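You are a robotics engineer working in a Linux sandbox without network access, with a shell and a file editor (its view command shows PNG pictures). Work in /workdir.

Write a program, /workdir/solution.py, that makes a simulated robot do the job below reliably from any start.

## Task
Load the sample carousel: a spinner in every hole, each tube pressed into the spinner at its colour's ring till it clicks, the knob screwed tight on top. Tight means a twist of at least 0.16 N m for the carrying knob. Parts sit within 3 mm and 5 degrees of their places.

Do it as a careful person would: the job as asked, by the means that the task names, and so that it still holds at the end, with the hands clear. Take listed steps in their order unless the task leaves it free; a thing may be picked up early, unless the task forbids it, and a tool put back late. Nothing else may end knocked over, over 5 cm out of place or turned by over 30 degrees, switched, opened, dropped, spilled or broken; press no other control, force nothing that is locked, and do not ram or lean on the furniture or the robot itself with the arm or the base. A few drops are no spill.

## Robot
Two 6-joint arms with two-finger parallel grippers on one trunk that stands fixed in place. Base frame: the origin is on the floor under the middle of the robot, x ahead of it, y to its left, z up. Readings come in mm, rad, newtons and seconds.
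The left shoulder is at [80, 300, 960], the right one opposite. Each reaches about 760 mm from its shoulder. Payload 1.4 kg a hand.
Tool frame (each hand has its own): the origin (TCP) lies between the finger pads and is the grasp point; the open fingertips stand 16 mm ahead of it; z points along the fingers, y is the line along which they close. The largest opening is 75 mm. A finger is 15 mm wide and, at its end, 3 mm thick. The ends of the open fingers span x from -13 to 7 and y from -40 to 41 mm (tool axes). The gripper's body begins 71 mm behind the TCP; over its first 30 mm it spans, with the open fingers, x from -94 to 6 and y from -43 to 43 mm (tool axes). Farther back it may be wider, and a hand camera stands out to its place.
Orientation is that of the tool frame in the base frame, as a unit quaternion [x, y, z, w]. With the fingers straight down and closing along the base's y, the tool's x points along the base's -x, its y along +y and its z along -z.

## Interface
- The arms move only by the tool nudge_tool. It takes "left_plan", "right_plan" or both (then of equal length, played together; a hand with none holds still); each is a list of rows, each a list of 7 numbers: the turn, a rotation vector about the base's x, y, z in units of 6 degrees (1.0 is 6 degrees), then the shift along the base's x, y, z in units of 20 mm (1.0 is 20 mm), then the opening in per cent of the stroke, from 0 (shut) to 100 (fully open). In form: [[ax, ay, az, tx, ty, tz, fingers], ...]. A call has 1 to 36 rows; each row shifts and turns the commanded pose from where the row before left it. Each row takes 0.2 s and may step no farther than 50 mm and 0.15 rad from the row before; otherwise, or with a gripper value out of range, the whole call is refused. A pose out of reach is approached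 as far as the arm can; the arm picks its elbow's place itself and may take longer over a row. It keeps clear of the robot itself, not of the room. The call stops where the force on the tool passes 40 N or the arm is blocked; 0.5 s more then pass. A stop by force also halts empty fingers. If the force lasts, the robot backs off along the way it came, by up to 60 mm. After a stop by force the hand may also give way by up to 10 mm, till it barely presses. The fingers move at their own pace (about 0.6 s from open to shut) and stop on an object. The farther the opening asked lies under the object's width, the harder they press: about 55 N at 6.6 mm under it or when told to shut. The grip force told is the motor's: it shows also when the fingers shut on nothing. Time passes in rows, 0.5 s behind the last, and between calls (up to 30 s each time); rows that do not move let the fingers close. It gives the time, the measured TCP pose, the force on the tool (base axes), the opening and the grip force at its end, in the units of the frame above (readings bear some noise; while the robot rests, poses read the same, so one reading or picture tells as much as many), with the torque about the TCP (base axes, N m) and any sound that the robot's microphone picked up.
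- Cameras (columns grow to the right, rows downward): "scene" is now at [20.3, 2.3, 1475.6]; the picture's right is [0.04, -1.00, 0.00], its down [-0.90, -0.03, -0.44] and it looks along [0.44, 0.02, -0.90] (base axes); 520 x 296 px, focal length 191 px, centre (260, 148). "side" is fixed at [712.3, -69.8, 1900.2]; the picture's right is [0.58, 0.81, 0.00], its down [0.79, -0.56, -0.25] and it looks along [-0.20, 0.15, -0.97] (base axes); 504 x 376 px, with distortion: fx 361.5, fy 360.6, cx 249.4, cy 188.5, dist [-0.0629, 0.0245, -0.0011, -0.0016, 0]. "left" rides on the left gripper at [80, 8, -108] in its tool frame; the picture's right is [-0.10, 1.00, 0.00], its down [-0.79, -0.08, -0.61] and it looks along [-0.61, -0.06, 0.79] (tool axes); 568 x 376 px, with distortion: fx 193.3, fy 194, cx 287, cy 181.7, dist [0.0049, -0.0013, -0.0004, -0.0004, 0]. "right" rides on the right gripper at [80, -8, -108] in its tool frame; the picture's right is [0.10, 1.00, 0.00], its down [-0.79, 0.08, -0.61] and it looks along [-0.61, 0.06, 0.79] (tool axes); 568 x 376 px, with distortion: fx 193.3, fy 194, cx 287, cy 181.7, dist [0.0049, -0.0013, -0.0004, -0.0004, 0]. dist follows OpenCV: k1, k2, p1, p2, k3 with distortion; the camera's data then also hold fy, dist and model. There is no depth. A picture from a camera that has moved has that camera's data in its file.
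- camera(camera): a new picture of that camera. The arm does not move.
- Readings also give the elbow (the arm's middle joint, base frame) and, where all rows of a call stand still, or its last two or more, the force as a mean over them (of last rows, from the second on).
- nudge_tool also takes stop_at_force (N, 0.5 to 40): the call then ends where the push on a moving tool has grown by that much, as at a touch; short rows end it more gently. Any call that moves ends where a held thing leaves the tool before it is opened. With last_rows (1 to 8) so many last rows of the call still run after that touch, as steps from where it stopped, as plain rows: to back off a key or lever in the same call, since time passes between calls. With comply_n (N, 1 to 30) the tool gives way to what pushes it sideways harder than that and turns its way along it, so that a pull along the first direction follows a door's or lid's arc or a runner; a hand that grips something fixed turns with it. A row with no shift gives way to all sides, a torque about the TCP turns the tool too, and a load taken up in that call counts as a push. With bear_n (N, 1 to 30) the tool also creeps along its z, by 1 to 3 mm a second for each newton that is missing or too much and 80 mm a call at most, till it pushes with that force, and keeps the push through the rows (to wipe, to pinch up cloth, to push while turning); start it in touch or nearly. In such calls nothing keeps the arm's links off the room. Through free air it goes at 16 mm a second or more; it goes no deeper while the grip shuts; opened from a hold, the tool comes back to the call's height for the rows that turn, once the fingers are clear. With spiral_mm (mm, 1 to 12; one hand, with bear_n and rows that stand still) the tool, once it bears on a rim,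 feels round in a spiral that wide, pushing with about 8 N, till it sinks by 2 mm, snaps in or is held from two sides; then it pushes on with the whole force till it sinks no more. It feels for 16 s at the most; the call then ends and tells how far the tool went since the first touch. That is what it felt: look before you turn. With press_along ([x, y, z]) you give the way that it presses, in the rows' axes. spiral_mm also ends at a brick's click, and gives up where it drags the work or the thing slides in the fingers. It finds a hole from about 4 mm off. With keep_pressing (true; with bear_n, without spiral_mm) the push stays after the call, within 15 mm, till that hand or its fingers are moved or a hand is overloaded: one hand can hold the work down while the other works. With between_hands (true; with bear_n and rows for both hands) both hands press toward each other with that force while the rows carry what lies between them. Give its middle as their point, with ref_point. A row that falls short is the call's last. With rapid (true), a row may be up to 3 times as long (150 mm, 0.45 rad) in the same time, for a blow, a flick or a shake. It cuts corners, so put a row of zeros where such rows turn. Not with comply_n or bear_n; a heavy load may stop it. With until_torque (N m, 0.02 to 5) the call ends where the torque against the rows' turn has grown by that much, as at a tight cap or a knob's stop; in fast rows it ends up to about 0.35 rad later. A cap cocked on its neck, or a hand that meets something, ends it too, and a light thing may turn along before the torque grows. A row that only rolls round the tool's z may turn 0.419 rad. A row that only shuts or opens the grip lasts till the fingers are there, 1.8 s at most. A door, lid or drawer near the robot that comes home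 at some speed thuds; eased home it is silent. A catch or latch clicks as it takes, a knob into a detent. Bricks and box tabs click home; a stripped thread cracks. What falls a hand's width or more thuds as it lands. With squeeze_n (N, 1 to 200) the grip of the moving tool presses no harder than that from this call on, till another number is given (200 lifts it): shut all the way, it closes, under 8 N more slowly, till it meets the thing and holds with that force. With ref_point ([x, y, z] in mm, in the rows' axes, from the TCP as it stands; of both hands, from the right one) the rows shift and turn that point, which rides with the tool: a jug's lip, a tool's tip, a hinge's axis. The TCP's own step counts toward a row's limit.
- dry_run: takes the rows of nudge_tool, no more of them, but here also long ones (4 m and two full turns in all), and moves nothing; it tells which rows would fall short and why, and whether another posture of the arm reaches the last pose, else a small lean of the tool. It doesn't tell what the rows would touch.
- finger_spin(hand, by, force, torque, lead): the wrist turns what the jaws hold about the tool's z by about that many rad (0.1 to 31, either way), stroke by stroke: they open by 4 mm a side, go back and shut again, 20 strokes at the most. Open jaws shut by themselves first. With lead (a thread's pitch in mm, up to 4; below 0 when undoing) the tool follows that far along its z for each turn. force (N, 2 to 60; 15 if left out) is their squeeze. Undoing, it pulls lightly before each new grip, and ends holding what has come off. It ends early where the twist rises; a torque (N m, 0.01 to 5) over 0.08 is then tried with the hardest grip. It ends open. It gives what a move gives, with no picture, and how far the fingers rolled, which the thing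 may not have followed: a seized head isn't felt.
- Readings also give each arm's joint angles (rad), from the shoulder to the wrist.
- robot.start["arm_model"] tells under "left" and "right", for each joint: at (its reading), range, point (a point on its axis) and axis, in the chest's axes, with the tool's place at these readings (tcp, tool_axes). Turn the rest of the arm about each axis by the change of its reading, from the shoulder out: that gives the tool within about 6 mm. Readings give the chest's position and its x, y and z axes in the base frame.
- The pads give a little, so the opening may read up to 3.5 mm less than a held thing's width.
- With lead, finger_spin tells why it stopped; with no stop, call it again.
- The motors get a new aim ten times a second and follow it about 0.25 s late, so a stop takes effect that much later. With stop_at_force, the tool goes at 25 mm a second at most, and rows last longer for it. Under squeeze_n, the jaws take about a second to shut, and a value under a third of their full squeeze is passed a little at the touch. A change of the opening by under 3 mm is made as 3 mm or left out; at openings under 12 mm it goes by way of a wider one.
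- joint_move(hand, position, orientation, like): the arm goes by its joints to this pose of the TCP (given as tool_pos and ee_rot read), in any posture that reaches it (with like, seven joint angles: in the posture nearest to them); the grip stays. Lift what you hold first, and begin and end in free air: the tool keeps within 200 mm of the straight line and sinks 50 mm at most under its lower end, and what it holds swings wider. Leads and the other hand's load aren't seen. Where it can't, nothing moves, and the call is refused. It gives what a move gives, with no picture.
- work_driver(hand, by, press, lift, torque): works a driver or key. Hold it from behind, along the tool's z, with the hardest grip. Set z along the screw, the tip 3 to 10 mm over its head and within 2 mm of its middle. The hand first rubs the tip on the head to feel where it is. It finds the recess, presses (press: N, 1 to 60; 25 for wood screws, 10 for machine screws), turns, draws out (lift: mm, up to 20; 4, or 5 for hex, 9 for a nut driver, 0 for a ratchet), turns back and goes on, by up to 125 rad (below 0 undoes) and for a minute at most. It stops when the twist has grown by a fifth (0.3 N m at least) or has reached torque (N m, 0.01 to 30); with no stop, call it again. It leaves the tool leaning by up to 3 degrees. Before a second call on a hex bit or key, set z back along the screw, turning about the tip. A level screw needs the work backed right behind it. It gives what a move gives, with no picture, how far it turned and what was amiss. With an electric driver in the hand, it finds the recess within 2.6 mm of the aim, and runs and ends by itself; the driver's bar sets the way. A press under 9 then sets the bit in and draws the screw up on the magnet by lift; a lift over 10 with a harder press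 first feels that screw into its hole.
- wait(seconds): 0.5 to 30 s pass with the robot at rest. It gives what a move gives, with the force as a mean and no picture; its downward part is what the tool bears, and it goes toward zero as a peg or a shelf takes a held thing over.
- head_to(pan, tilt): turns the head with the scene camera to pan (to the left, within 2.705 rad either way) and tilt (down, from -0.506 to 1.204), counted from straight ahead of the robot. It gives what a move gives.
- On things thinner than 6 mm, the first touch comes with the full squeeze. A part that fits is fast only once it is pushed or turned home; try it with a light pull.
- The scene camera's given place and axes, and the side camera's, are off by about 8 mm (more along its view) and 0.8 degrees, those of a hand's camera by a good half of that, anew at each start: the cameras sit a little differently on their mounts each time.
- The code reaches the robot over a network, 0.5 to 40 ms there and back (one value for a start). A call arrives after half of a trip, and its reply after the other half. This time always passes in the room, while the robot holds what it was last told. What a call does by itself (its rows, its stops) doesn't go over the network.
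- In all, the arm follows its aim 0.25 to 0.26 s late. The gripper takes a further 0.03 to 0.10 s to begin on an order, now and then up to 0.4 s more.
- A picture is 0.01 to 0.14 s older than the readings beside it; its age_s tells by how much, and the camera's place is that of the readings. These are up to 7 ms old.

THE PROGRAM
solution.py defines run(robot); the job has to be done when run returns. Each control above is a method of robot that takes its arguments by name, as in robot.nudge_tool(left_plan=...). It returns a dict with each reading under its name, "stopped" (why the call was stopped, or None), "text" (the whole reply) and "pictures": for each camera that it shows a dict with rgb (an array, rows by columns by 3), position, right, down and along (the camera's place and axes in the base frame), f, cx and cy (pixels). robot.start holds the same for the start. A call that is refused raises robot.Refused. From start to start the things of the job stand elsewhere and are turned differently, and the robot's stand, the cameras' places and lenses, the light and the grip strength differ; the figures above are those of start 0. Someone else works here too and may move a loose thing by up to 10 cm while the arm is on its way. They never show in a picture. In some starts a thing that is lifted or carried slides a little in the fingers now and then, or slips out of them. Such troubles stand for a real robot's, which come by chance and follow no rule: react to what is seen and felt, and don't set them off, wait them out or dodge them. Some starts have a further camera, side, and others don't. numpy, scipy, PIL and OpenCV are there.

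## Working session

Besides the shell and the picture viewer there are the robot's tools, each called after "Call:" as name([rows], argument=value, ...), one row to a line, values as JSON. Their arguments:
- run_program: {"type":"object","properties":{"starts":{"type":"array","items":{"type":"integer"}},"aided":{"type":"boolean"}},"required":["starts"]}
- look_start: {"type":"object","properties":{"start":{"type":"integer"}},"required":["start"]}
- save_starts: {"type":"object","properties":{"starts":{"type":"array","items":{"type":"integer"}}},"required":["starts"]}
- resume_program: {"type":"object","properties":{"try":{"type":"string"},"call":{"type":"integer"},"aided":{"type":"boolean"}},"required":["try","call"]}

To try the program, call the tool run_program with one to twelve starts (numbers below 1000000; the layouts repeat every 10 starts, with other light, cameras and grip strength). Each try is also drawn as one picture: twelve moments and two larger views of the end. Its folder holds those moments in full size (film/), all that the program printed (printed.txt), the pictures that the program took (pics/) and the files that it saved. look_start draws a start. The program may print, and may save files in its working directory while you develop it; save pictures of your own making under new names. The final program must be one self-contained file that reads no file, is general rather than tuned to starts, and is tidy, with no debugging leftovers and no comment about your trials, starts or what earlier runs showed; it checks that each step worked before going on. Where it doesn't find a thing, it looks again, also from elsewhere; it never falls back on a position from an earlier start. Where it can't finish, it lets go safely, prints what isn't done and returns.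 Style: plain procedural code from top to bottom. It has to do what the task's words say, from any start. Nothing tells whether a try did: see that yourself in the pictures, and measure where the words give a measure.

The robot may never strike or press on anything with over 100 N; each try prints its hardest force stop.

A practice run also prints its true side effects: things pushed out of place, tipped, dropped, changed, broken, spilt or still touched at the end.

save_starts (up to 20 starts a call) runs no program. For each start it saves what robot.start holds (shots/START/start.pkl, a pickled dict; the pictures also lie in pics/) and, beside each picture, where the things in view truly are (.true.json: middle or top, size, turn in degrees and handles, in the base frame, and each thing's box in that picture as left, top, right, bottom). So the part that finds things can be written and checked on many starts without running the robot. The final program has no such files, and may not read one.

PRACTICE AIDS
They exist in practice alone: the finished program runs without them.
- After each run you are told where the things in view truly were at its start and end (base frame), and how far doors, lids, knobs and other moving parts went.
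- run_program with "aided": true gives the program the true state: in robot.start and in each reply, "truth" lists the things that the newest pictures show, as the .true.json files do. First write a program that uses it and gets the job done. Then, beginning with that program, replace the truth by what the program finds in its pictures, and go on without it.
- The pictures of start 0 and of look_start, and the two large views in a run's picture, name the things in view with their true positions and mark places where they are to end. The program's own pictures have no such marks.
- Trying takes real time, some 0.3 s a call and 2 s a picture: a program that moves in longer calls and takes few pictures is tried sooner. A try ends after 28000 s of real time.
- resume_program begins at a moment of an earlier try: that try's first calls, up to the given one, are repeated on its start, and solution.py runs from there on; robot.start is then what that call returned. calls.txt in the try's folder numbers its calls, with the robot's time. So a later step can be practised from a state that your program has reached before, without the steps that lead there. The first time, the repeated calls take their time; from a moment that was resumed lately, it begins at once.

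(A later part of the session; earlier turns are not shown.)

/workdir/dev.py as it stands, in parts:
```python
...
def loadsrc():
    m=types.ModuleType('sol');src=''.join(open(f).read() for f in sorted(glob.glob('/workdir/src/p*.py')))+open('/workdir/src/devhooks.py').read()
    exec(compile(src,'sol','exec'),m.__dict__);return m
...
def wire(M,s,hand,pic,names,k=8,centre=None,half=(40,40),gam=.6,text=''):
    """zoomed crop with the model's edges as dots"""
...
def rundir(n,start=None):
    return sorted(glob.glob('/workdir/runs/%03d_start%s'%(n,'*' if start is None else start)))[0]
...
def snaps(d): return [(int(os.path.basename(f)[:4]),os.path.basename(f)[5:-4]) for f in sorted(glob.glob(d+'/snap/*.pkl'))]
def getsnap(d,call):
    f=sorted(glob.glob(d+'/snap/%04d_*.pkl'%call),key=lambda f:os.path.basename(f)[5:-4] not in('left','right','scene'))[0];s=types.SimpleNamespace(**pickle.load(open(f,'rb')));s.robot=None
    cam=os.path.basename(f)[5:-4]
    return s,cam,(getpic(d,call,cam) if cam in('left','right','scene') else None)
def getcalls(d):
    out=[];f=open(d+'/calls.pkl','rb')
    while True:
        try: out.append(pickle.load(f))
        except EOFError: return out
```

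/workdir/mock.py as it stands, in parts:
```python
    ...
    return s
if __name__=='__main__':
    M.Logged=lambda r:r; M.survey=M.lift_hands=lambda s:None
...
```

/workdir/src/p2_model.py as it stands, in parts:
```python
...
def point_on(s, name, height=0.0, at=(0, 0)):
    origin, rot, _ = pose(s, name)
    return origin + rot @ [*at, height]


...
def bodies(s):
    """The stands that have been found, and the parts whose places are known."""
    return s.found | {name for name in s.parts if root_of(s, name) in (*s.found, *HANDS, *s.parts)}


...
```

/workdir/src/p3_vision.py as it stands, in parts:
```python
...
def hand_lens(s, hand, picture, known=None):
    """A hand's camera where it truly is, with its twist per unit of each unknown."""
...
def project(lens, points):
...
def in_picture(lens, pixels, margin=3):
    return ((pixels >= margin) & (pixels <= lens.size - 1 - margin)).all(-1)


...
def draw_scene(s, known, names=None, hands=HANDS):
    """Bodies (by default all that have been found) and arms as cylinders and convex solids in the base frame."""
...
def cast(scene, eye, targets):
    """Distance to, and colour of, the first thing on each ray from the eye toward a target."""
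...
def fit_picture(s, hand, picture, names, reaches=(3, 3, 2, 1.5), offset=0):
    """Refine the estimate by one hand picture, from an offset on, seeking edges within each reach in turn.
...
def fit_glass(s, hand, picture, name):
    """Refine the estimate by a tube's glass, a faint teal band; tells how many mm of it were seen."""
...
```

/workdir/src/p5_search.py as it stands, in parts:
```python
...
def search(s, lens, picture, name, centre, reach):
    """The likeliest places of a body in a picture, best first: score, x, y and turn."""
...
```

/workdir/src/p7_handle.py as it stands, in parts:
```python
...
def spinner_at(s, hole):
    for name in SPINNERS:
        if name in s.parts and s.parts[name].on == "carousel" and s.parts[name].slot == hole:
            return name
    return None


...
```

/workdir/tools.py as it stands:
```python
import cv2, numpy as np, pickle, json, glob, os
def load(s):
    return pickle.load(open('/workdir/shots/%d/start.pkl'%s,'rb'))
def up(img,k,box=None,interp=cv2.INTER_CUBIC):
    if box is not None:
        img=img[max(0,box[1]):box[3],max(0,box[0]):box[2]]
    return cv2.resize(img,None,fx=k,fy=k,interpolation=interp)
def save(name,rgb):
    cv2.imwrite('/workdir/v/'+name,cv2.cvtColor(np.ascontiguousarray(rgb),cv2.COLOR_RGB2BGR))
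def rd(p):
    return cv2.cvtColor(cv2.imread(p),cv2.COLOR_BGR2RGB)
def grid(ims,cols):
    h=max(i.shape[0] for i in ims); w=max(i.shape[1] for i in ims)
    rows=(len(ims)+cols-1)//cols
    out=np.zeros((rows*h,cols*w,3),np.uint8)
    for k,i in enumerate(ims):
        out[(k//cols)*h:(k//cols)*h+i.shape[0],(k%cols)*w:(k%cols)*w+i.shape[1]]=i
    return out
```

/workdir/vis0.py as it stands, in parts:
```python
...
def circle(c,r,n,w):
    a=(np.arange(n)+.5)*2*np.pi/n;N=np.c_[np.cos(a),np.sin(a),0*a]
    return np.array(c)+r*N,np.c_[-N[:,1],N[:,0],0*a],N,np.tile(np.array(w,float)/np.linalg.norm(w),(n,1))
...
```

View /workdir/runs/026_start76/film.png

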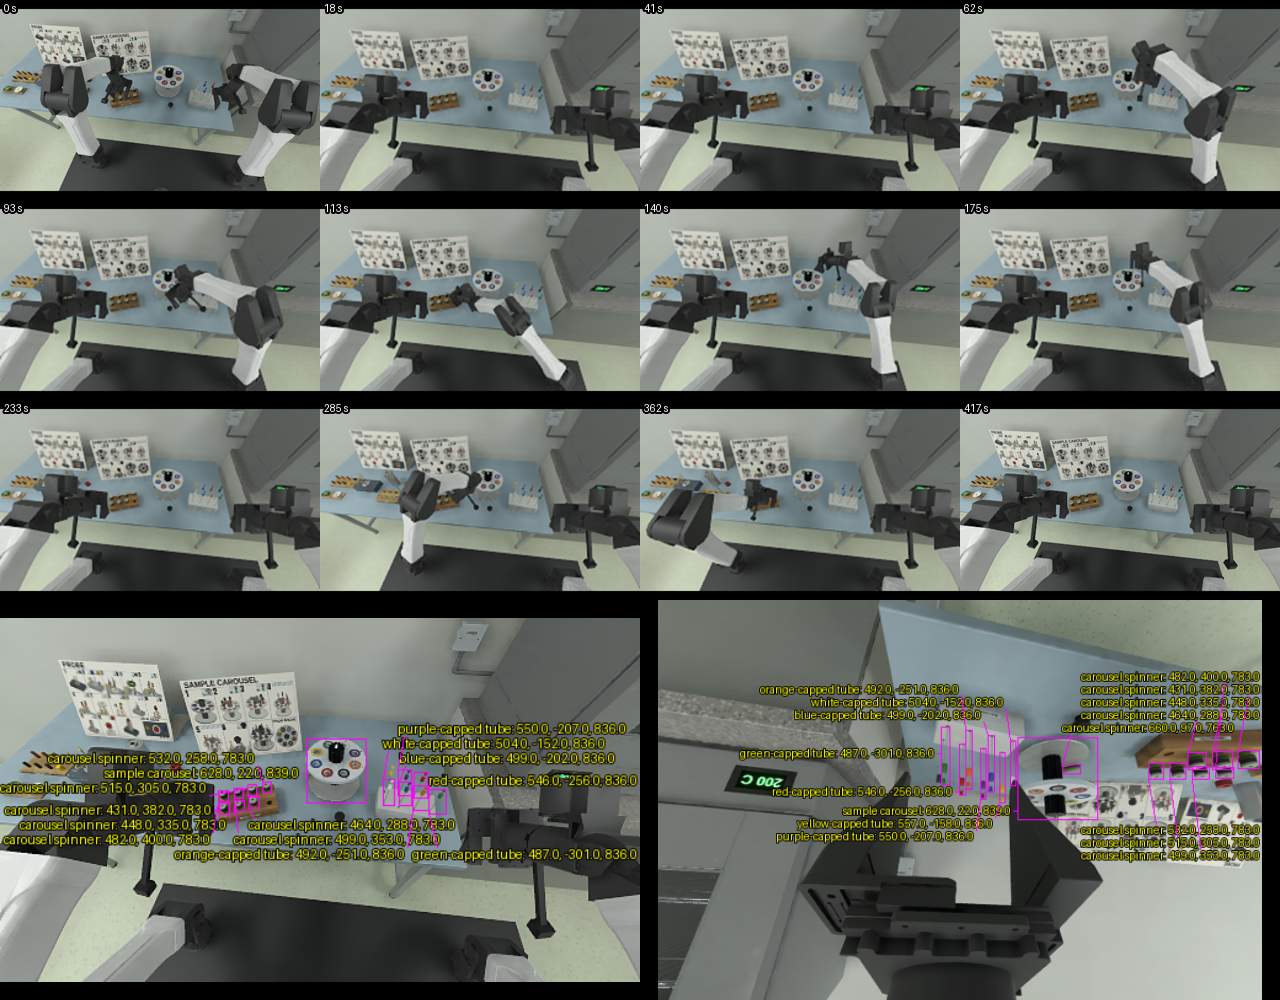

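```bash
cd /workdir; awk -F'[][ ]' '$2>=36 && $2<=52' runs/026_start76/log.txt | grep "^\[" | cut -c1-260 | grep -v "look "; echo; awk -F'[][ ]' '$2>=470 && $2<=521' runs/026_start71/log.txt | grep "^\[" | grep -v "look \|follow\|hidden" | cut -c1-200; ls runs/026_start71 | head -20
```

```text
[36 116s] recognise right knob [  0.85 459.21 -14.73   0.  ] shares [1. 1. 1.] of 40.00
[36 119s] PLAN spinner 5 to 4 right cost 1.50 tilt 69.00 depth 12.28
[39 127s] follow right n 14 move [  1.26  15.86  17.49 -91.91 -36.89 -70.67] miss [-0.11 -0.1  -0.01  0.92  0.1  -0.26] mm [ 0.36 -2.2  -2.15]
[41 130s] follow right n 1 move [ 0.34 -1.31  1.78 -1.9  -0.38  0.6 ] miss [ 0.06 -0.29 -0.18  0.18 -0.14 -0.09] mm [-0.13  1.31  3.82]
[42 132s] follow right n 6 move [  1.35  10.4  -16.3    6.24   1.6    0.62] miss [-0.21 -0.14  0.83 -0.86 -0.28  0.01] mm [ 0.29 -2.27 -1.32]
[43 134s] reach miss [-2.94  2.53  1.74]
[44 136s] follow right n 1 move [ 0.35  0.05 -0.83  0.86  0.37  0.24] miss [ 0.05  0.    0.32 -0.63  0.2   0.16] mm [-0.11  0.05 -0.11]
[45 138s] reach miss [-0.85 -0.57 -0.02]
[46 141s] gripped 23.90 21.90
[47 145s] follow right n 8 move [-0.06 -7.6  -0.66  8.19  0.01 -0.  ] miss [-0.28  0.1  -0.26  0.12 -0.01 -0.11] mm [ 3.18 -1.56  0.42]
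[48 147s] in hand [ 1.37 -0.11  0.78 -0.31 -1.26]
[50 154s] TEXT nudge_tool stopped in row 10 (right hand): the held thing left the tool; the commanded pose is now the measured one ['heard: thud', 'stopped in row 10 (right hand): the held thing left the tool; the commanded pose is now the measured one']
[51 154s] SETBACK load_spinner (4,) the right arm stopped: stopped in row 10 (right hand): the held thing left the tool; the commanded pose is now the measured one 

[472 1280s] line up: miss [-0.09  2.69] gap 15.51 lean 0.88 in hand [-6.58 -0.83 -4.43 -0.13  3.84]
[472 1280s] steer miss [-0.09  2.69] gap 15.51
[473 1283s] steer miss [-0.29  0.84] gap 14.10
[474 1286s] steer miss [ 0.48 -0.14] gap 13.79
[475 1289s] steer miss [ 0.76 -0.52] gap 15.51
[478 1295s] line up: miss [3.6  1.74] gap 21.29 lean 1.53 in hand [-6.41 -0.83 -4.45 -0.05  3.04]
[478 1295s] steer miss [3.6  1.74] gap 21.29
[479 1298s] steer miss [0.57 1.2 ] gap 16.52
[480 1301s] steer miss [-0.68  0.04] gap 13.83
[481 1304s] steer miss [-0.46 -0.25] gap 14.77
[484 1310s] line up: miss [0.4  0.02] gap 14.04 lean 1.03 in hand [-6.31 -0.83 -4.49  0.01  2.62]
[485 1312s] lowered to 5.07 [ 0.34 -0.66] lean 0.91 39.82
[486 1313s] lowered to -2.99 [ 0.78 -1.41] lean 0.89 39.82
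[489 1317s] ENTER [  0.85  -1.29 -16.2 ] F [2.2, 1.2, 0.0] in hand [-5.66 -0.81 -4.15  0.06  2.34]
[490 1319s] LOWERED [  0.77  -1.39 -24.29] of 24.88 [4.1, 1.8, -0.7]
[494 1327s] SEATED green tube [ 0.25 32.    0.    0.  ] [-0.01  0.03  0.52 -0.05 -0.02]
[497 1333s] view left az -20.00 dist 190.00 q [21.32 40.96 60.51 18.59 90.84  3.15]
[500 1338s] SEATED green tube [ 0.1  41.    0.17 18.  ] [-0.01  0.02  1.27 -0.02  0.01]
[500 1338s] view left az -60.00 dist 190.00 q [  7.62  50.82  48.09  25.29  42.63 -24.39]
[503 1344s] SEATED green tube [ 0.1  41.    0.21 19.  ] [0.   0.01 1.42 0.01 0.06]
[503 1344s] SETBACK load_tube (3,) the green tube does not sit in its place 
[505 1347s] SEATED green tube [ 0.03 35.    0.17 18.  ] [ 0.   -0.03  1.11  0.05  0.03]
[505 1347s] view left az -40.00 dist 190.00 q [ 15.29  44.93  53.09  24.6   68.12 -11.39]
[508 1352s] SEATED green tube [ 0.1  41.    0.29 21.  ] [ 0.01 -0.02  1.79  0.08  0.08]
[508 1352s] view left az 10.00 dist 190.00 q [ 32.15  44.61  60.31  13.33 127.69  21.14]
[511 1358s] SEATED green tube [ 0.23 26.    0.2  20.  ] [ 0.03 -0.03  1.71  0.11  0.09]
[513 1360s] SEATED green tube [ 0.    0.    0.04 27.  ] [ 0.01 -0.   -0.    0.02  0.12]
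[515 1366s] view right az 0.00 dist 190.00 q [ -1.28  -9.12 126.47  17.29  91.21  -1.89]
[518 1371s] SEATED green tube [ 0.21 28.    0.07 46.  ] [-0.01 -0.   -0.77  0.04 -0.1 ]
[518 1371s] view right az -90.00 dist 190.00 q [ 17.04  40.28  58.93  68.26 138.22  67.39]
[521 1377s] SEATED green tube [ 0.3  27.    0.16 44.  ] [-0.01 -0.02 -1.1   0.27 -0.14]
[521 1377s] SETBACK load_tube (3,) the green tube got away and was not found 
calls.pkl
calls.txt
film
film.png
log.txt
pics
printed.txt
snap
solution.py
```

View /workdir/runs/026_start71/film.png

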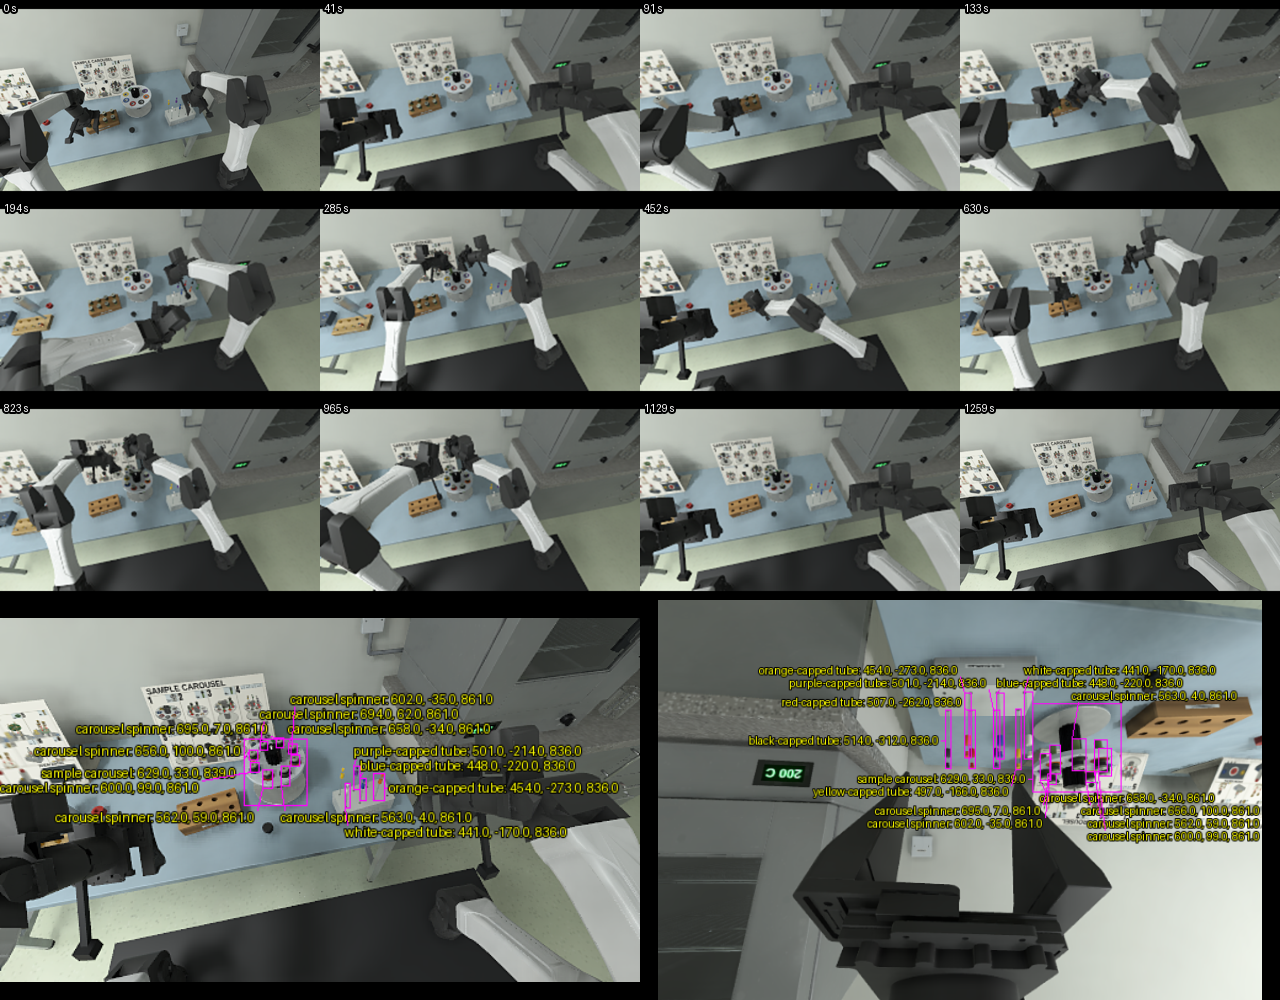

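```bash
cd /workdir; python - <<'EOF'
from dev import *
M=loadsrc();d=rundir(26,71)
print([x for x in snaps(d) if 484<x[0]<512])
ims=[]
for c in (488,489,493,494,496,499):
    try: s,cam,pic=getsnap(d,c)
    except Exception as e: print(c,e);continue
    p=M.point_on(s,M.spinner_at(s,3),90)
    im=wire(M,s,cam,pic,['green tube'],k=3,centre=p,half=(100,90),text='%d %s'%(c,cam))
    o=np.zeros((540,600,3),'u1');o[:im.shape[0],:im.shape[1]]=im[:540,:600];ims.append(o)
while len(ims)%3: ims.append(ims[0]*0)
save('a.png',np.vstack([np.hstack(ims[i:i+3]) for i in range(0,len(ims),3)]))
EOF
awk -F'[][ ]' '$2>=440 && $2<=472' runs/026_start71/log.txt | grep "^\[" | grep -v "look \|follow\|hidden\|steer" | cut -c1-200
```

```text
[(488, 'right'), (489, 'left'), (493, 'left'), (494, 'right'), (499, 'left'), (500, 'right'), (502, 'left'), (503, 'right'), (503, 'setback'), (504, 'left'), (505, 'right'), (507, 'left'), (508, 'right'), (510, 'left'), (511, 'right')]
496 list index out of range
[444 1219s] line up: miss [-3.65 -2.26] gap 11.64 lean 1.06 in hand [-7.25 -0.71 -4.4  -0.52  5.87]
[450 1233s] line up: miss [-2.92 -0.99] gap 19.07 lean 0.99 in hand [-7.94 -0.76 -4.77 -0.57  6.5 ]
[456 1247s] line up: miss [-0.7  -0.51] gap 24.37 lean 0.95 in hand [-8.28 -0.81 -5.   -0.58  6.9 ]
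[459 1252s] line up: miss [0.58 0.4 ] gap 4.99 lean 0.28 in hand [-8.32 -0.85 -5.13 -0.54  6.95]
[459 1252s] view left az -10.00 dist 320.00 q [ 28.13  16.21  86.67  28.71 130.54  32.3 ]
[462 1261s] line up: miss [-2.67 12.11] gap 4.82 lean 1.32 in hand [-7.23 -0.81 -4.65 -0.38  5.94]
[465 1265s] line up: miss [3.68 4.21] gap 8.39 lean 1.85 in hand [-6.8  -0.83 -4.52 -0.22  4.64]
[472 1280s] line up: miss [-0.09  2.69] gap 15.51 lean 0.88 in hand [-6.58 -0.83 -4.43 -0.13  3.84]
```

View /workdir/v/a.png

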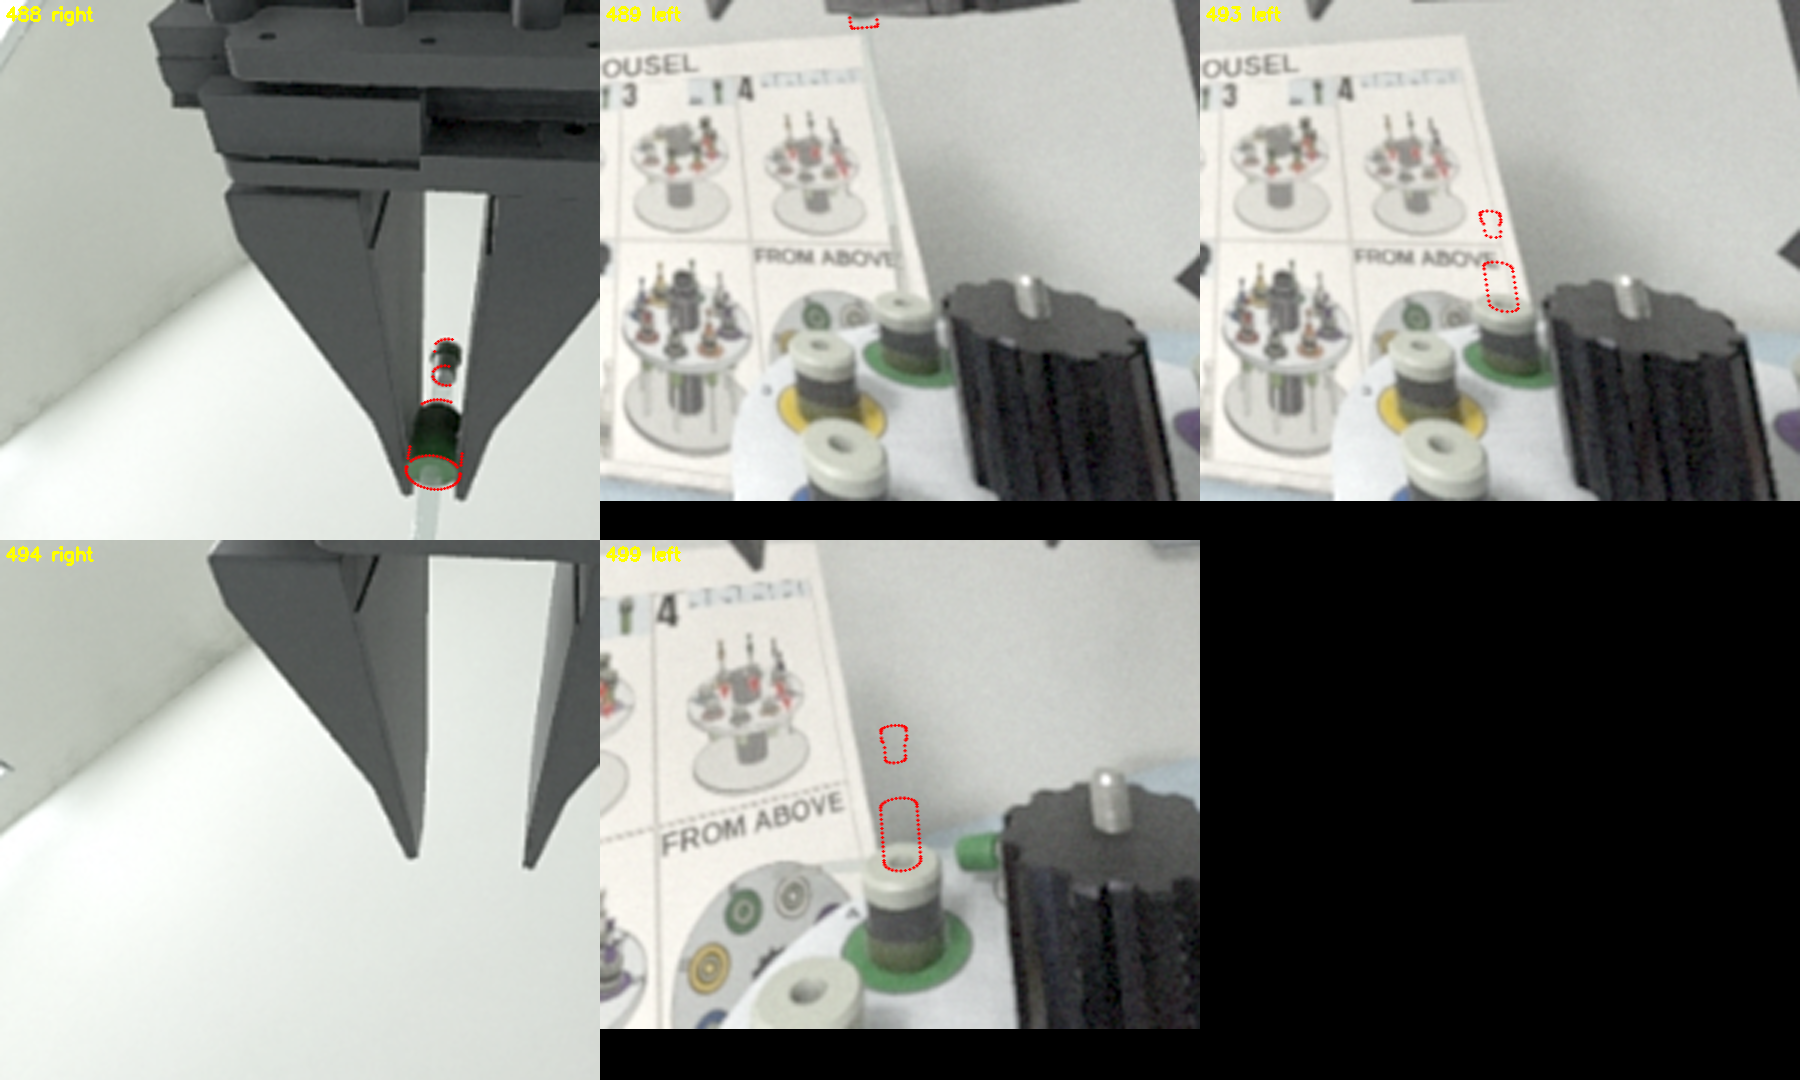

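```bash
cd /workdir; cat > t47.py <<'EOF'
from dev import *
M=loadsrc()
def glassview(d,c,name,k=3,half=(70,95),h=60):
    s,cam,pic=getsnap(d,c)
    r=M.fit_picture(s,cam,pic,sorted(M.bodies(s)));lens=M.hand_lens(s,cam,pic)
    line=lambda:M.project(M.hand_lens(s,cam,pic),np.array([M.point_on(s,name,z) for z in np.arange(0,140,10.)]))
    a=line();n=M.fit_glass(s,cam,pic,name);b=line()
    u=M.project(lens,M.point_on(s,name,h)[None])[0].round().astype(int)
    x0,y0=np.clip(u[0]-half[0],0,568-2*half[0]),np.clip(u[1]-half[1],0,376-2*half[1])
    im=up((255*(pic['rgb']/255.)**1.0).astype('u1'),k,(x0,y0,x0+2*half[0],y0+2*half[1])).copy()
    for P,col in((a,(255,0,0)),(b,(0,0,255))):
        for p in P: cv2.circle(im,tuple(np.round(((p-[x0,y0])*k+(k-1)/2)*16).astype(int)),20,col,-1,cv2.LINE_AA,4)
    im=np.ascontiguousarray(im[::-1,::-1]);cv2.putText(im,'%d %s %d'%(c,cam,n),(5,20),0,0.6,(255,0,255),2)
    return im
if __name__=='__main__':
    run,start=map(int,sys.argv[1:3]);name=sys.argv[3]+' tube'
    ims=[glassview(rundir(run,start),int(c),name) for c in sys.argv[4:]]
    while len(ims)%4: ims.append(ims[0]*0)
    save('a.png',np.vstack([np.hstack(ims[i:i+4]) for i in range(0,len(ims),4)]))
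EOF
awk -F'[][ ]' '$2>=425 && $2<=490' runs/026_start71/log.txt | grep "^\[" | grep  "look \|PLAN\|view \|in hand \[" | sed 's/look \(left\|right\).*\(greenT:[^ ]*\).*\(glass:[^ ]*\).*/\1 \2 \3/; s/look \(left\|right\).*/\1 -/' | cut -c1-130 | tr '\n' ';' | cut -c1-3000; python t47.py 26 71 green 443 444 458 459 461 462 484 489
```

```text
[425 1169s] right greenT:0.43/37 glass:1.00/72;[426 1170s] left -;[426 1170s] line up: miss [-1.18 -0.66] gap 14.72 lean 0.17 in hand [-5.73 -0.6  -3.66 -0.32  3.75];[431 1186s] right greenT:0.41/37 glass:1.00/80;[432 1187s] left greenT:0.21/14 glass:1.00/8;[432 1187s] line up: miss [-3.11 -2.6 ] gap 12.45 lean 1.14 in hand [-6.31 -0.64 -3.88 -0.4   4.78];[437 1202s] right greenT:0.39/38 glass:1.00/80;[438 1203s] left -;[438 1203s] line up: miss [-0.9  -0.24] gap 18.84 lean 0.57 in hand [-6.55 -0.67 -4.04 -0.45  5.1 ];[443 1217s] right greenT:0.42/38 glass:1.00/80;[444 1219s] left greenT:0.15/13 glass:1.00/8;[444 1219s] line up: miss [-3.65 -2.26] gap 11.64 lean 1.06 in hand [-7.25 -0.71 -4.4  -0.52  5.87];[449 1232s] right greenT:0.35/40 glass:1.00/80;[450 1233s] left -;[450 1233s] line up: miss [-2.92 -0.99] gap 19.07 lean 0.99 in hand [-7.94 -0.76 -4.77 -0.57  6.5 ];[455 1246s] right greenT:0.35/40 glass:1.00/72;[456 1247s] left -;[456 1247s] line up: miss [-0.7  -0.51] gap 24.37 lean 0.95 in hand [-8.28 -0.81 -5.   -0.58  6.9 ];[458 1251s] right greenT:0.38/40 glass:1.00/72;[459 1252s] left -;[459 1252s] line up: miss [0.58 0.4 ] gap 4.99 lean 0.28 in hand [-8.32 -0.85 -5.13 -0.54  6.95];[459 1252s] view left az -10.00 dist 320.00 q [ 28.13  16.21  86.67  28.71 130.54  32.3 ];[461 1260s] right greenT:0.37/41 glass:1.00/72;[462 1261s] left -;[462 1261s] line up: miss [-2.67 12.11] gap 4.82 lean 1.32 in hand [-7.23 -0.81 -4.65 -0.38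  5.94];[464 1264s] right greenT:0.38/40 glass:1.00/72;[465 1265s] left greenT:0.00/8 glass:1.00/32;[465 1265s] line up: miss [3.68 4.21] gap 8.39 lean 1.85 in hand [-6.8  -0.83 -4.52 -0.22  4.64];[471 1279s] right greenT:0.37/38 glass:1.00/72;[472 1280s] left greenT:0.00/9 glass:1.00/48;[472 1280s] line up: miss [-0.09  2.69] gap 15.51 lean 0.88 in hand [-6.58 -0.83 -4.43 -0.13  3.84];[477 1293s] right greenT:0.37/38 glass:1.00/80;[478 1295s] left -;[478 1295s] line up: miss [3.6  1.74] gap 21.29 lean 1.53 in hand [-6.41 -0.83 -4.45 -0.05  3.04];[483 1309s] right greenT:0.37/38 glass:1.00/72;[484 1310s] left greenT:0.00/8 glass:1.00/88;[484 1310s] line up: miss [0.4  0.02] gap 14.04 lean 1.03 in hand [-6.31 -0.83 -4.49  0.01  2.62];[488 1316s] right greenT:0.31/39 glass:1.00/64;[489 1317s] left -;[489 1317s] ENTER [  0.85  -1.29 -16.2 ] F [2.2, 1.2, 0.0] in hand [-5.66 -0.81 -4.15  0.06  2.34];
```

View /workdir/v/a.png

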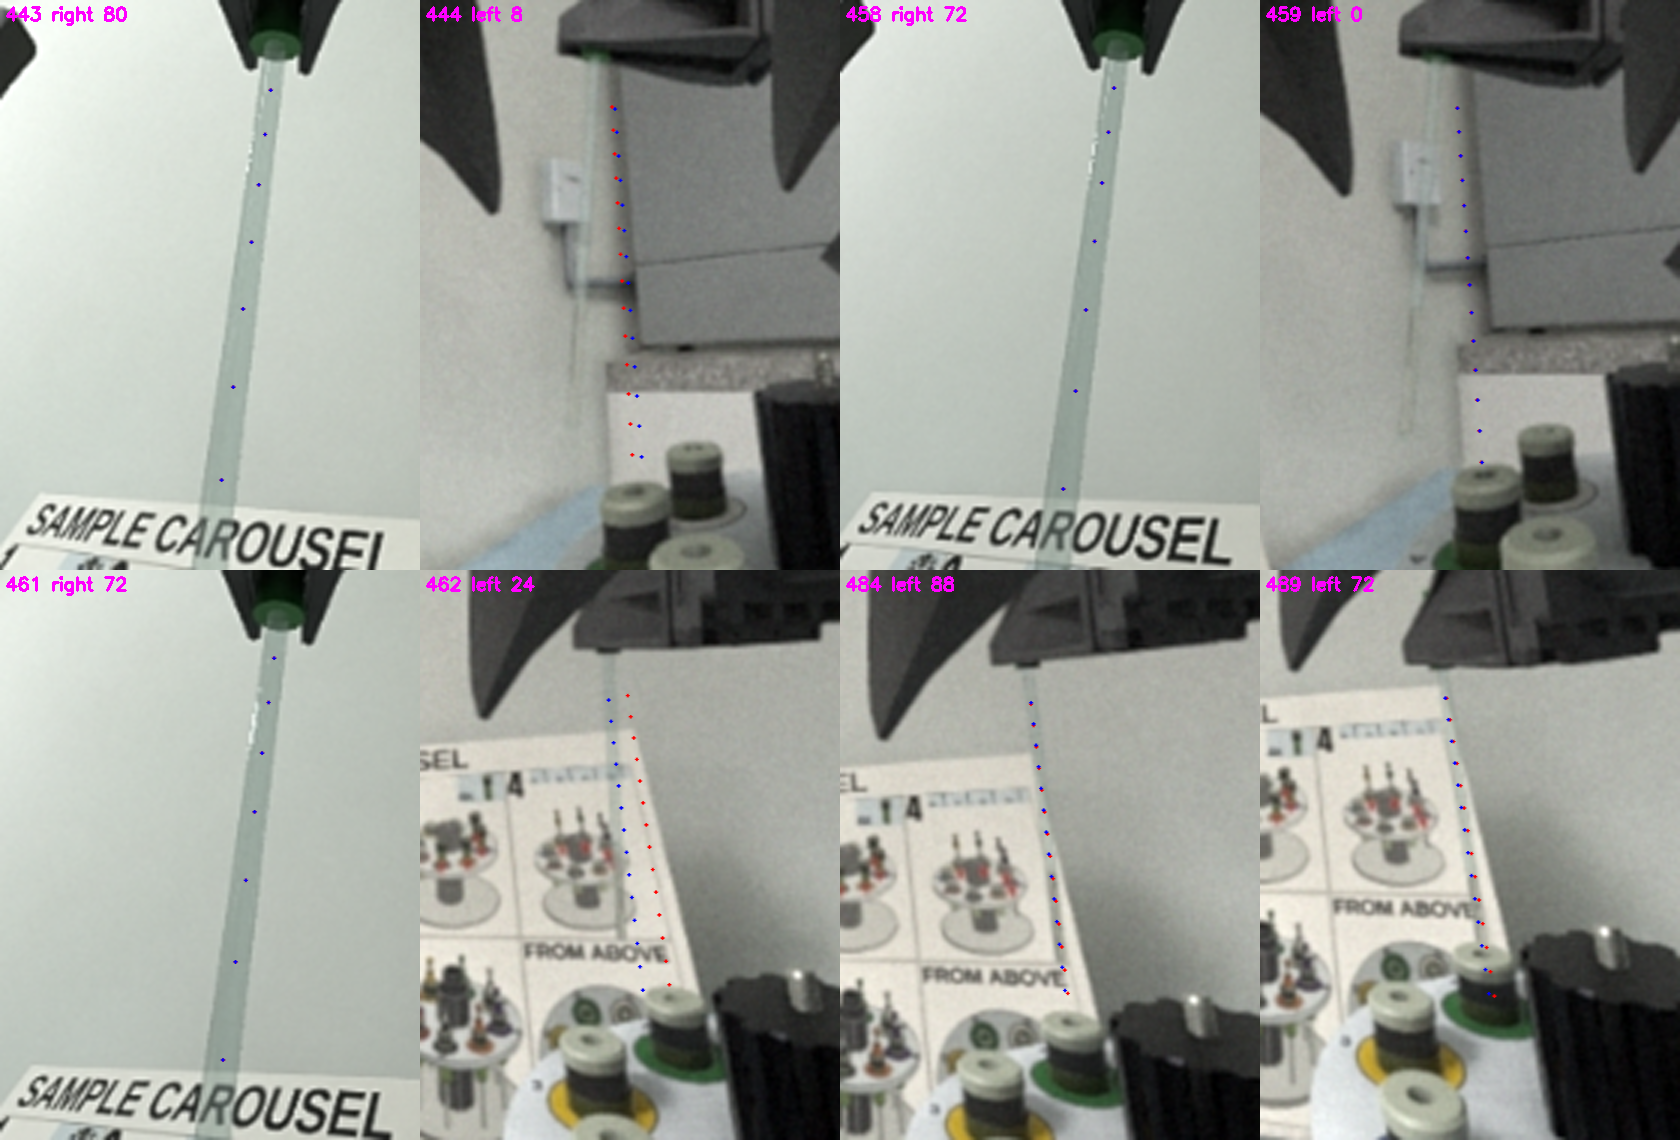

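```bash
cd /workdir; cat > t48.py <<'EOF'
import re,glob,sys
for f in sorted(glob.glob('runs/02[56]_*/log.txt')):
    out=[];cur=None;last={}
    for l in open(f):
        m=re.match(r'\[(\d+) \d+s\] (.*)',l)
        if not m: continue
        c,t=int(m[1]),m[2]
        if t.startswith('PLAN'): cur=t.split() if 'tube' in t else None; (cur and out.append('\n  %s%s t%d:'%(cur[1][:3],cur[5][0],float(cur[9]))))
        if t.startswith('PUT'): cur=None
        if not cur: continue
        if t.startswith('look'):
            g=re.search(r'glass:1.00/(\d+)',t);last[t.split()[1]]=int(g[1]) if g else 0
        w='left' if cur[5]=='right' else 'right'
        if t.startswith('view'): out.append('|')
        if t.startswith('line up'): out.append(str(last[w]))
        if t.startswith('ENTER'): out.append('E%d'%last[w])
        if t.startswith('LOWERED'): cur=None
    txt=' '.join(out)
    bad=[x for x in txt.split('\n') if any(int(v)<48 for v in re.findall(r'(?<= )E?(\d+)(?= |$)',x))]
    print(f[5:16],len(txt.split('\n'))-1,*bad,sep='\n' if 0 else ' ;')
EOF
python t48.py
```

```text
025_start50 ;8
025_start51 ;1
025_start52 ;1
025_start53 ;8
025_start54 ;0
025_start56 ;8 ;  whir t84: | 40 56 64 72 | 136 136 136 E120 
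025_start57 ;8
025_start58 ;8
025_start59 ;8
025_start61 ;8
025_start66 ;8
026_start60 ;8
026_start62 ;9 ;  blur t75: | 104 112 | 56 E32 
026_start63 ;8
026_start65 ;8
026_start69 ;9
026_start70 ;8
026_start71 ;1 ;  grer t90: | 96 40 0 8 8 0 8 0 8 0 0 0 | 24 32 48 96 88 E72
026_start74 ;8
026_start76 ;0
026_start77 ;8 ;  blur t75: | 128 136 128 | 48 E0 
026_start78 ;8 ;  blur t75: | 88 112 96 | 40 56 56 E64 
026_start84 ;8
```

```bash
cd /workdir; awk -F'[][ ]' '$2>=395 && $2<=426' runs/026_start71/log.txt | grep "^\[" | grep  "look \|PLAN\|view \|in hand \[" | sed 's/look \(left\|right\).*\(glass:[^ ]*\).*/\1 \2/; s/look \(left\|right\).*/\1 -/' | cut -c1-130 | tail -14; grep -A70 "PLAN blue tube" runs/026_start77/log.txt | grep "ENTER\|line up" | cut -c1-12|tr '\n' ' ';  grep -A70 "PLAN blue tube" runs/026_start62/log.txt | grep "ENTER\|line up" | cut -c1-12 | tr '\n' ' '
```

```text
[407 1127s] left glass:1.00/40
[407 1127s] line up: miss [-3.64 -2.83] gap 30.69 lean 1.17 in hand [-4.   -0.47 -2.77 -0.07  1.32]
[410 1133s] right glass:1.00/72
[411 1135s] left -
[411 1135s] line up: miss [-1.27 -0.31] gap 5.33 lean 0.22 in hand [-4.07 -0.48 -2.85 -0.13  1.59]
[417 1152s] right glass:1.00/80
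[418 1153s] left glass:1.00/8
[418 1153s] line up: miss [-3.52 -2.94] gap 19.36 lean 1.12 in hand [-4.87 -0.53 -3.24 -0.21  2.69]
[422 1164s] right glass:1.00/80
[423 1166s] left glass:1.00/8
[423 1166s] line up: miss [-2.41 -1.35] gap 25.60 lean 0.75 in hand [-5.5  -0.58 -3.56 -0.28  3.27]
[425 1169s] right glass:1.00/72
[426 1170s] left -
[426 1170s] line up: miss [-1.18 -0.66] gap 14.72 lean 0.17 in hand [-5.73 -0.6  -3.66 -0.32  3.75]
[683 1920s]  [690 1938s]  [696 1956s]  [699 1968s]  [703 1982s]  [670 1847s]  [675 1859s]  [678 1866s]  [682 1876s]  
```

```bash
cd /workdir; awk -F'[][ ]' '$2>=385 && $2<=407' runs/026_start71/log.txt | grep "^\[" | grep  "look \|PLAN\|view \|in hand \[\|steer" | sed 's/look \(left\|right\).*\(glass:[^ ]*\).*/\1 \2/; s/look \(left\|right\).*/\1 -/' | cut -c1-130 | tail -12; python - <<'EOF'
from t47 import *
d=rundir(26,71);print([x for x in snaps(d) if 395<x[0]<412])
S=[c for c,t in snaps(d) if 395<c<412 and t=='left'][-3:]
ims=[glassview(d,c,'green tube') for c in S]+[glassview(d,418,'green tube')]
ims+=[glassview(rundir(26,77),c,'blue tube') for c in (699,703)]+[glassview(rundir(26,62),c,'blue tube') for c in (678,682)]
save('a.png',np.vstack([np.hstack(ims[i:i+4]) for i in range(0,len(ims),4)]))
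EOF
```

```text
[391 1073s] left glass:1.00/48
[397 1098s] view left az -60.00 dist 225.00 q [  4.9   44.67  58.84  22.6   40.09 -27.18]
[399 1106s] right glass:1.00/80
[400 1107s] left glass:1.00/96
[400 1107s] line up: miss [-4.16 -7.51] gap 38.11 lean 3.05 in hand [-3.42 -0.4  -2.45  0.03  0.3 ]
[401 1110s] steer miss [-3.32 -1.97] gap 25.86
[402 1113s] steer miss [0.15 1.17] gap 35.68
[403 1116s] steer miss [1.2  1.03] gap 36.17
[404 1120s] steer miss [1.46 0.8 ] gap 36.15
[406 1125s] right glass:1.00/80
[407 1127s] left glass:1.00/40
[407 1127s] line up: miss [-3.64 -2.83] gap 30.69 lean 1.17 in hand [-4.   -0.47 -2.77 -0.07  1.32]
[(399, 'right'), (400, 'left'), (406, 'right'), (407, 'left'), (410, 'right'), (411, 'left')]
```

View /workdir/v/a.png

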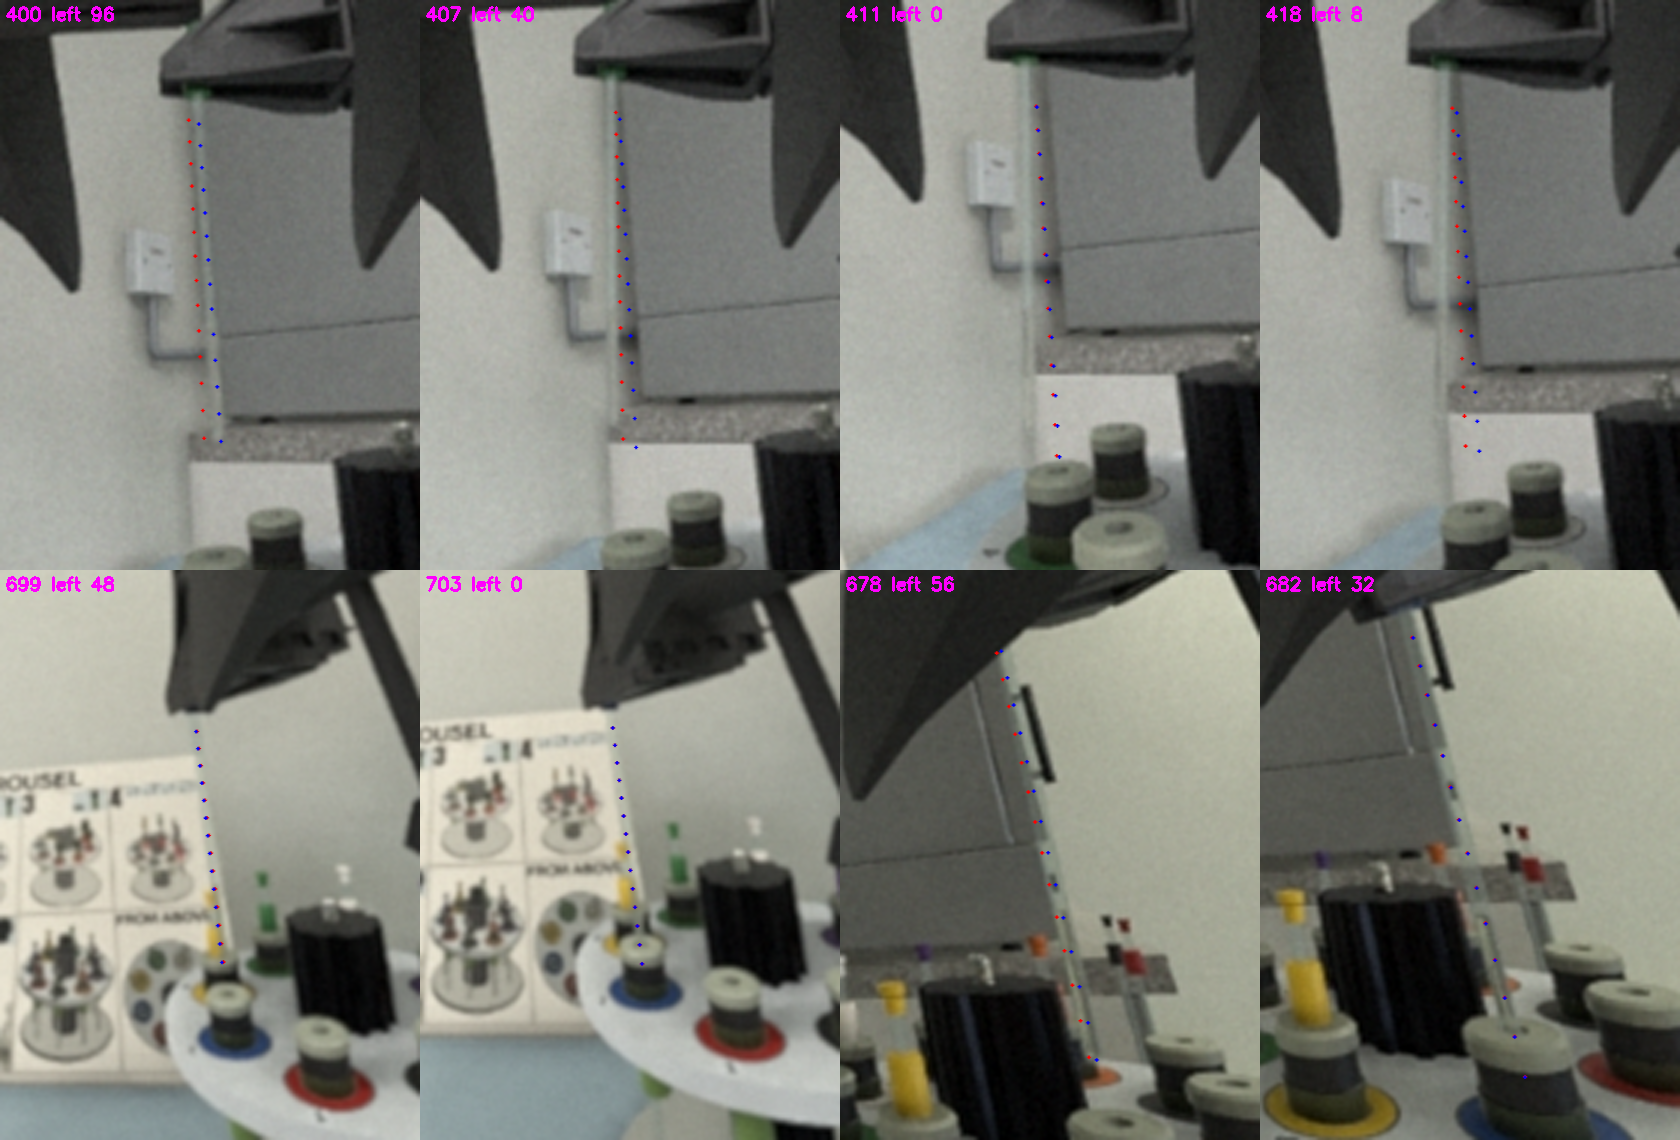

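```bash
cd /workdir; python - <<'EOF'
from dev import *
M=loadsrc();d=rundir(26,76)
for c,n,kw,o in getcalls(d):
    if 46<=c<=52: print(c,n,o.get('clock'),o.get('right_tool_pos'),o.get('right_opening'),o.get('right_grip_force'),o.get('right_ft_force'),len(kw.get('right_plan',[])))
    if c==50: print(np.array(kw['right_plan'])[:12])
EOF
for s in 63 70 74; do grep -h "overview.*carousel\|recognise.*carousel" runs/026_start$s/log.txt | head -4 | cut -c1-150; done; grep -h "in hand \[" runs/026*/log.txt | grep "line up" | sed 's/.*in hand \[//; s/\]//' | awk '{d=sqrt($1*$1+$3*$3); print int(d)}' | sort -n | uniq -c | tr '\n' ' '
```

```text
46 nudge_tool 116.0 [462.4, 254.4, 831.5] 23.9 21.9 [-1.0, -1.5, 0.3] 4
47 nudge_tool 119.2 [464.7, 252.7, 895.3] 23.9 22.1 [-0.4, -1.2, -1.8] 13
48 camera None None None None None 0
49 camera None None None None None 0
50 nudge_tool 123.7 [638.4, 96.5, 1090.2] 0.0 24.6 [-0.6, -0.5, -0.2] 24
[[ 0.19 -0.15  0.04 -0.03  0.18  1.11  0.  ]
 [ 0.03 -0.03  0.02 -0.12 -0.04  1.71  0.  ]
 [ 0.08 -0.15 -0.13  0.88 -0.54  0.55  0.  ]
 [ 0.08 -0.16 -0.13  0.86 -0.58  0.55  0.  ]
 [ 0.2  -0.2  -0.34  1.37 -0.98  1.1   0.  ]
 [ 0.18 -0.21 -0.34  1.29 -1.08  1.1   0.  ]
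 [ 0.17 -0.22 -0.34  1.2  -1.18  1.1   0.  ]
 [ 0.15 -0.23 -0.34  1.1  -1.27  1.1   0.  ]
 [ 0.14 -0.24 -0.34  0.99 -1.34  1.1   0.  ]
 [ 0.12 -0.25 -0.34  0.88 -1.41  1.09  0.  ]
 [ 0.11 -0.25 -0.34  0.77 -1.47  1.08  0.  ]
 [ 0.09 -0.26 -0.34  0.65 -1.52  1.07  0.  ]]
51 joint_move 124.4 [638.9, 95.6, 1090.5] 0.0 25.2 [-1.4, -0.3, -1.5] 0
52 nudge_tool 126.0 [639.0, 95.8, 1090.8] 17.9 0.1 [2.1, 2.2, 0.8] 4
[10 20s] overview scene carousel [  0.78 581.25  65.55   2.67   0.2  561.25 -70.45   0.16]
[14 38s] recognise left carousel [  0.83 525.25  21.55   2.67] shares [0.92 0.92 0.92] of 395.00
[16 44s] recognise left carousel [  0.78 547.47  53.83   2.67] shares [0.84 0.84 0.84] of 406.00
[19 60s] recognise right carousel [  0.76 529.67  38.74   2.57] shares [0.9 0.9 0.9] of 403.00
[10 21s] overview scene carousel [  0.7  583.28  32.68   2.72   0.22 431.28 232.68   0.99]
[14 43s] recognise left carousel [  0.88 527.28 -31.32   2.67] shares [0.92 0.92 0.92] of 385.00
[16 51s] recognise left carousel [  0.81 543.38   9.37   2.83] shares [0.86 0.86 0.86] of 412.00
[19 63s] recognise right carousel [  0.78 531.45 -18.91   2.72] shares [0.9 0.9 0.9] of 384.00
[10 23s] overview scene carousel [  0.78 625.02  50.56   2.72   0.21 437.02 270.56   0.99]
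[14 38s] recognise left carousel [  0.81 605.02 -33.44   2.78] shares [0.96 0.96 0.96] of 384.00
[16 44s] recognise left carousel [  0.85 619.35  17.88   2.78] shares [0.92 0.92 0.92] of 413.00
[19 58s] recognise right carousel [  0.73 614.26   0.68   2.72] shares [0.22 0.37 0.19] of 427.00
    399 0     197 1      76 2      33 3      13 4       1 5       7 6       5 7       3 8       3 9 
```

```bash
cd /workdir; python - <<'EOF'
from dev import *
M=loadsrc();d=rundir(26,76);ims=[]
for c,t in snaps(d):
    if 52<c<72 and t in('left','right'):
        s,cam,pic=getsnap(d,c);lens=M.hand_lens(s,cam,pic);P=np.array([660,97,763.])
        u=M.project(lens,P[None])[0];dep=M.cast(M.draw_scene(s,{}),lens.at,P[None])[0][0]
        if M.in_picture(lens,u,20) and dep>np.linalg.norm(P-lens.at)-20:
            u=u.astype(int);x0,y0=np.clip(u[0]-60,0,448),np.clip(u[1]-50,0,276)
            ims.append(up(pic['rgb'],4,(x0,y0,x0+120,y0+100))[::-1,::-1]);print(c,cam,lens.at)
save('a.png',np.hstack(ims[:4]))
print(np.degrees(s.arms['left'].low),np.degrees(s.arms['left'].high))
EOF
```

```text
53 left [ 122.64  310.89 1071.44]
57 left [ 121.59  310.83 1072.4 ]
60 left [ 121.24  310.96 1073.57]
62 left [ 121.27  311.2  1074.5 ]
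66 left [309.41 297.03 877.06]
67 right [ 118.99 -319.81 1071.63]
69 left [390.88  78.41 877.13]
70 right [ 119.72 -318.48 1071.44]
71 left [390.45  79.14 877.94]
[-148.    -88.     25.22  -88.      2.   -118.  ] [173. 118. 175.  88. 178. 118.]
```

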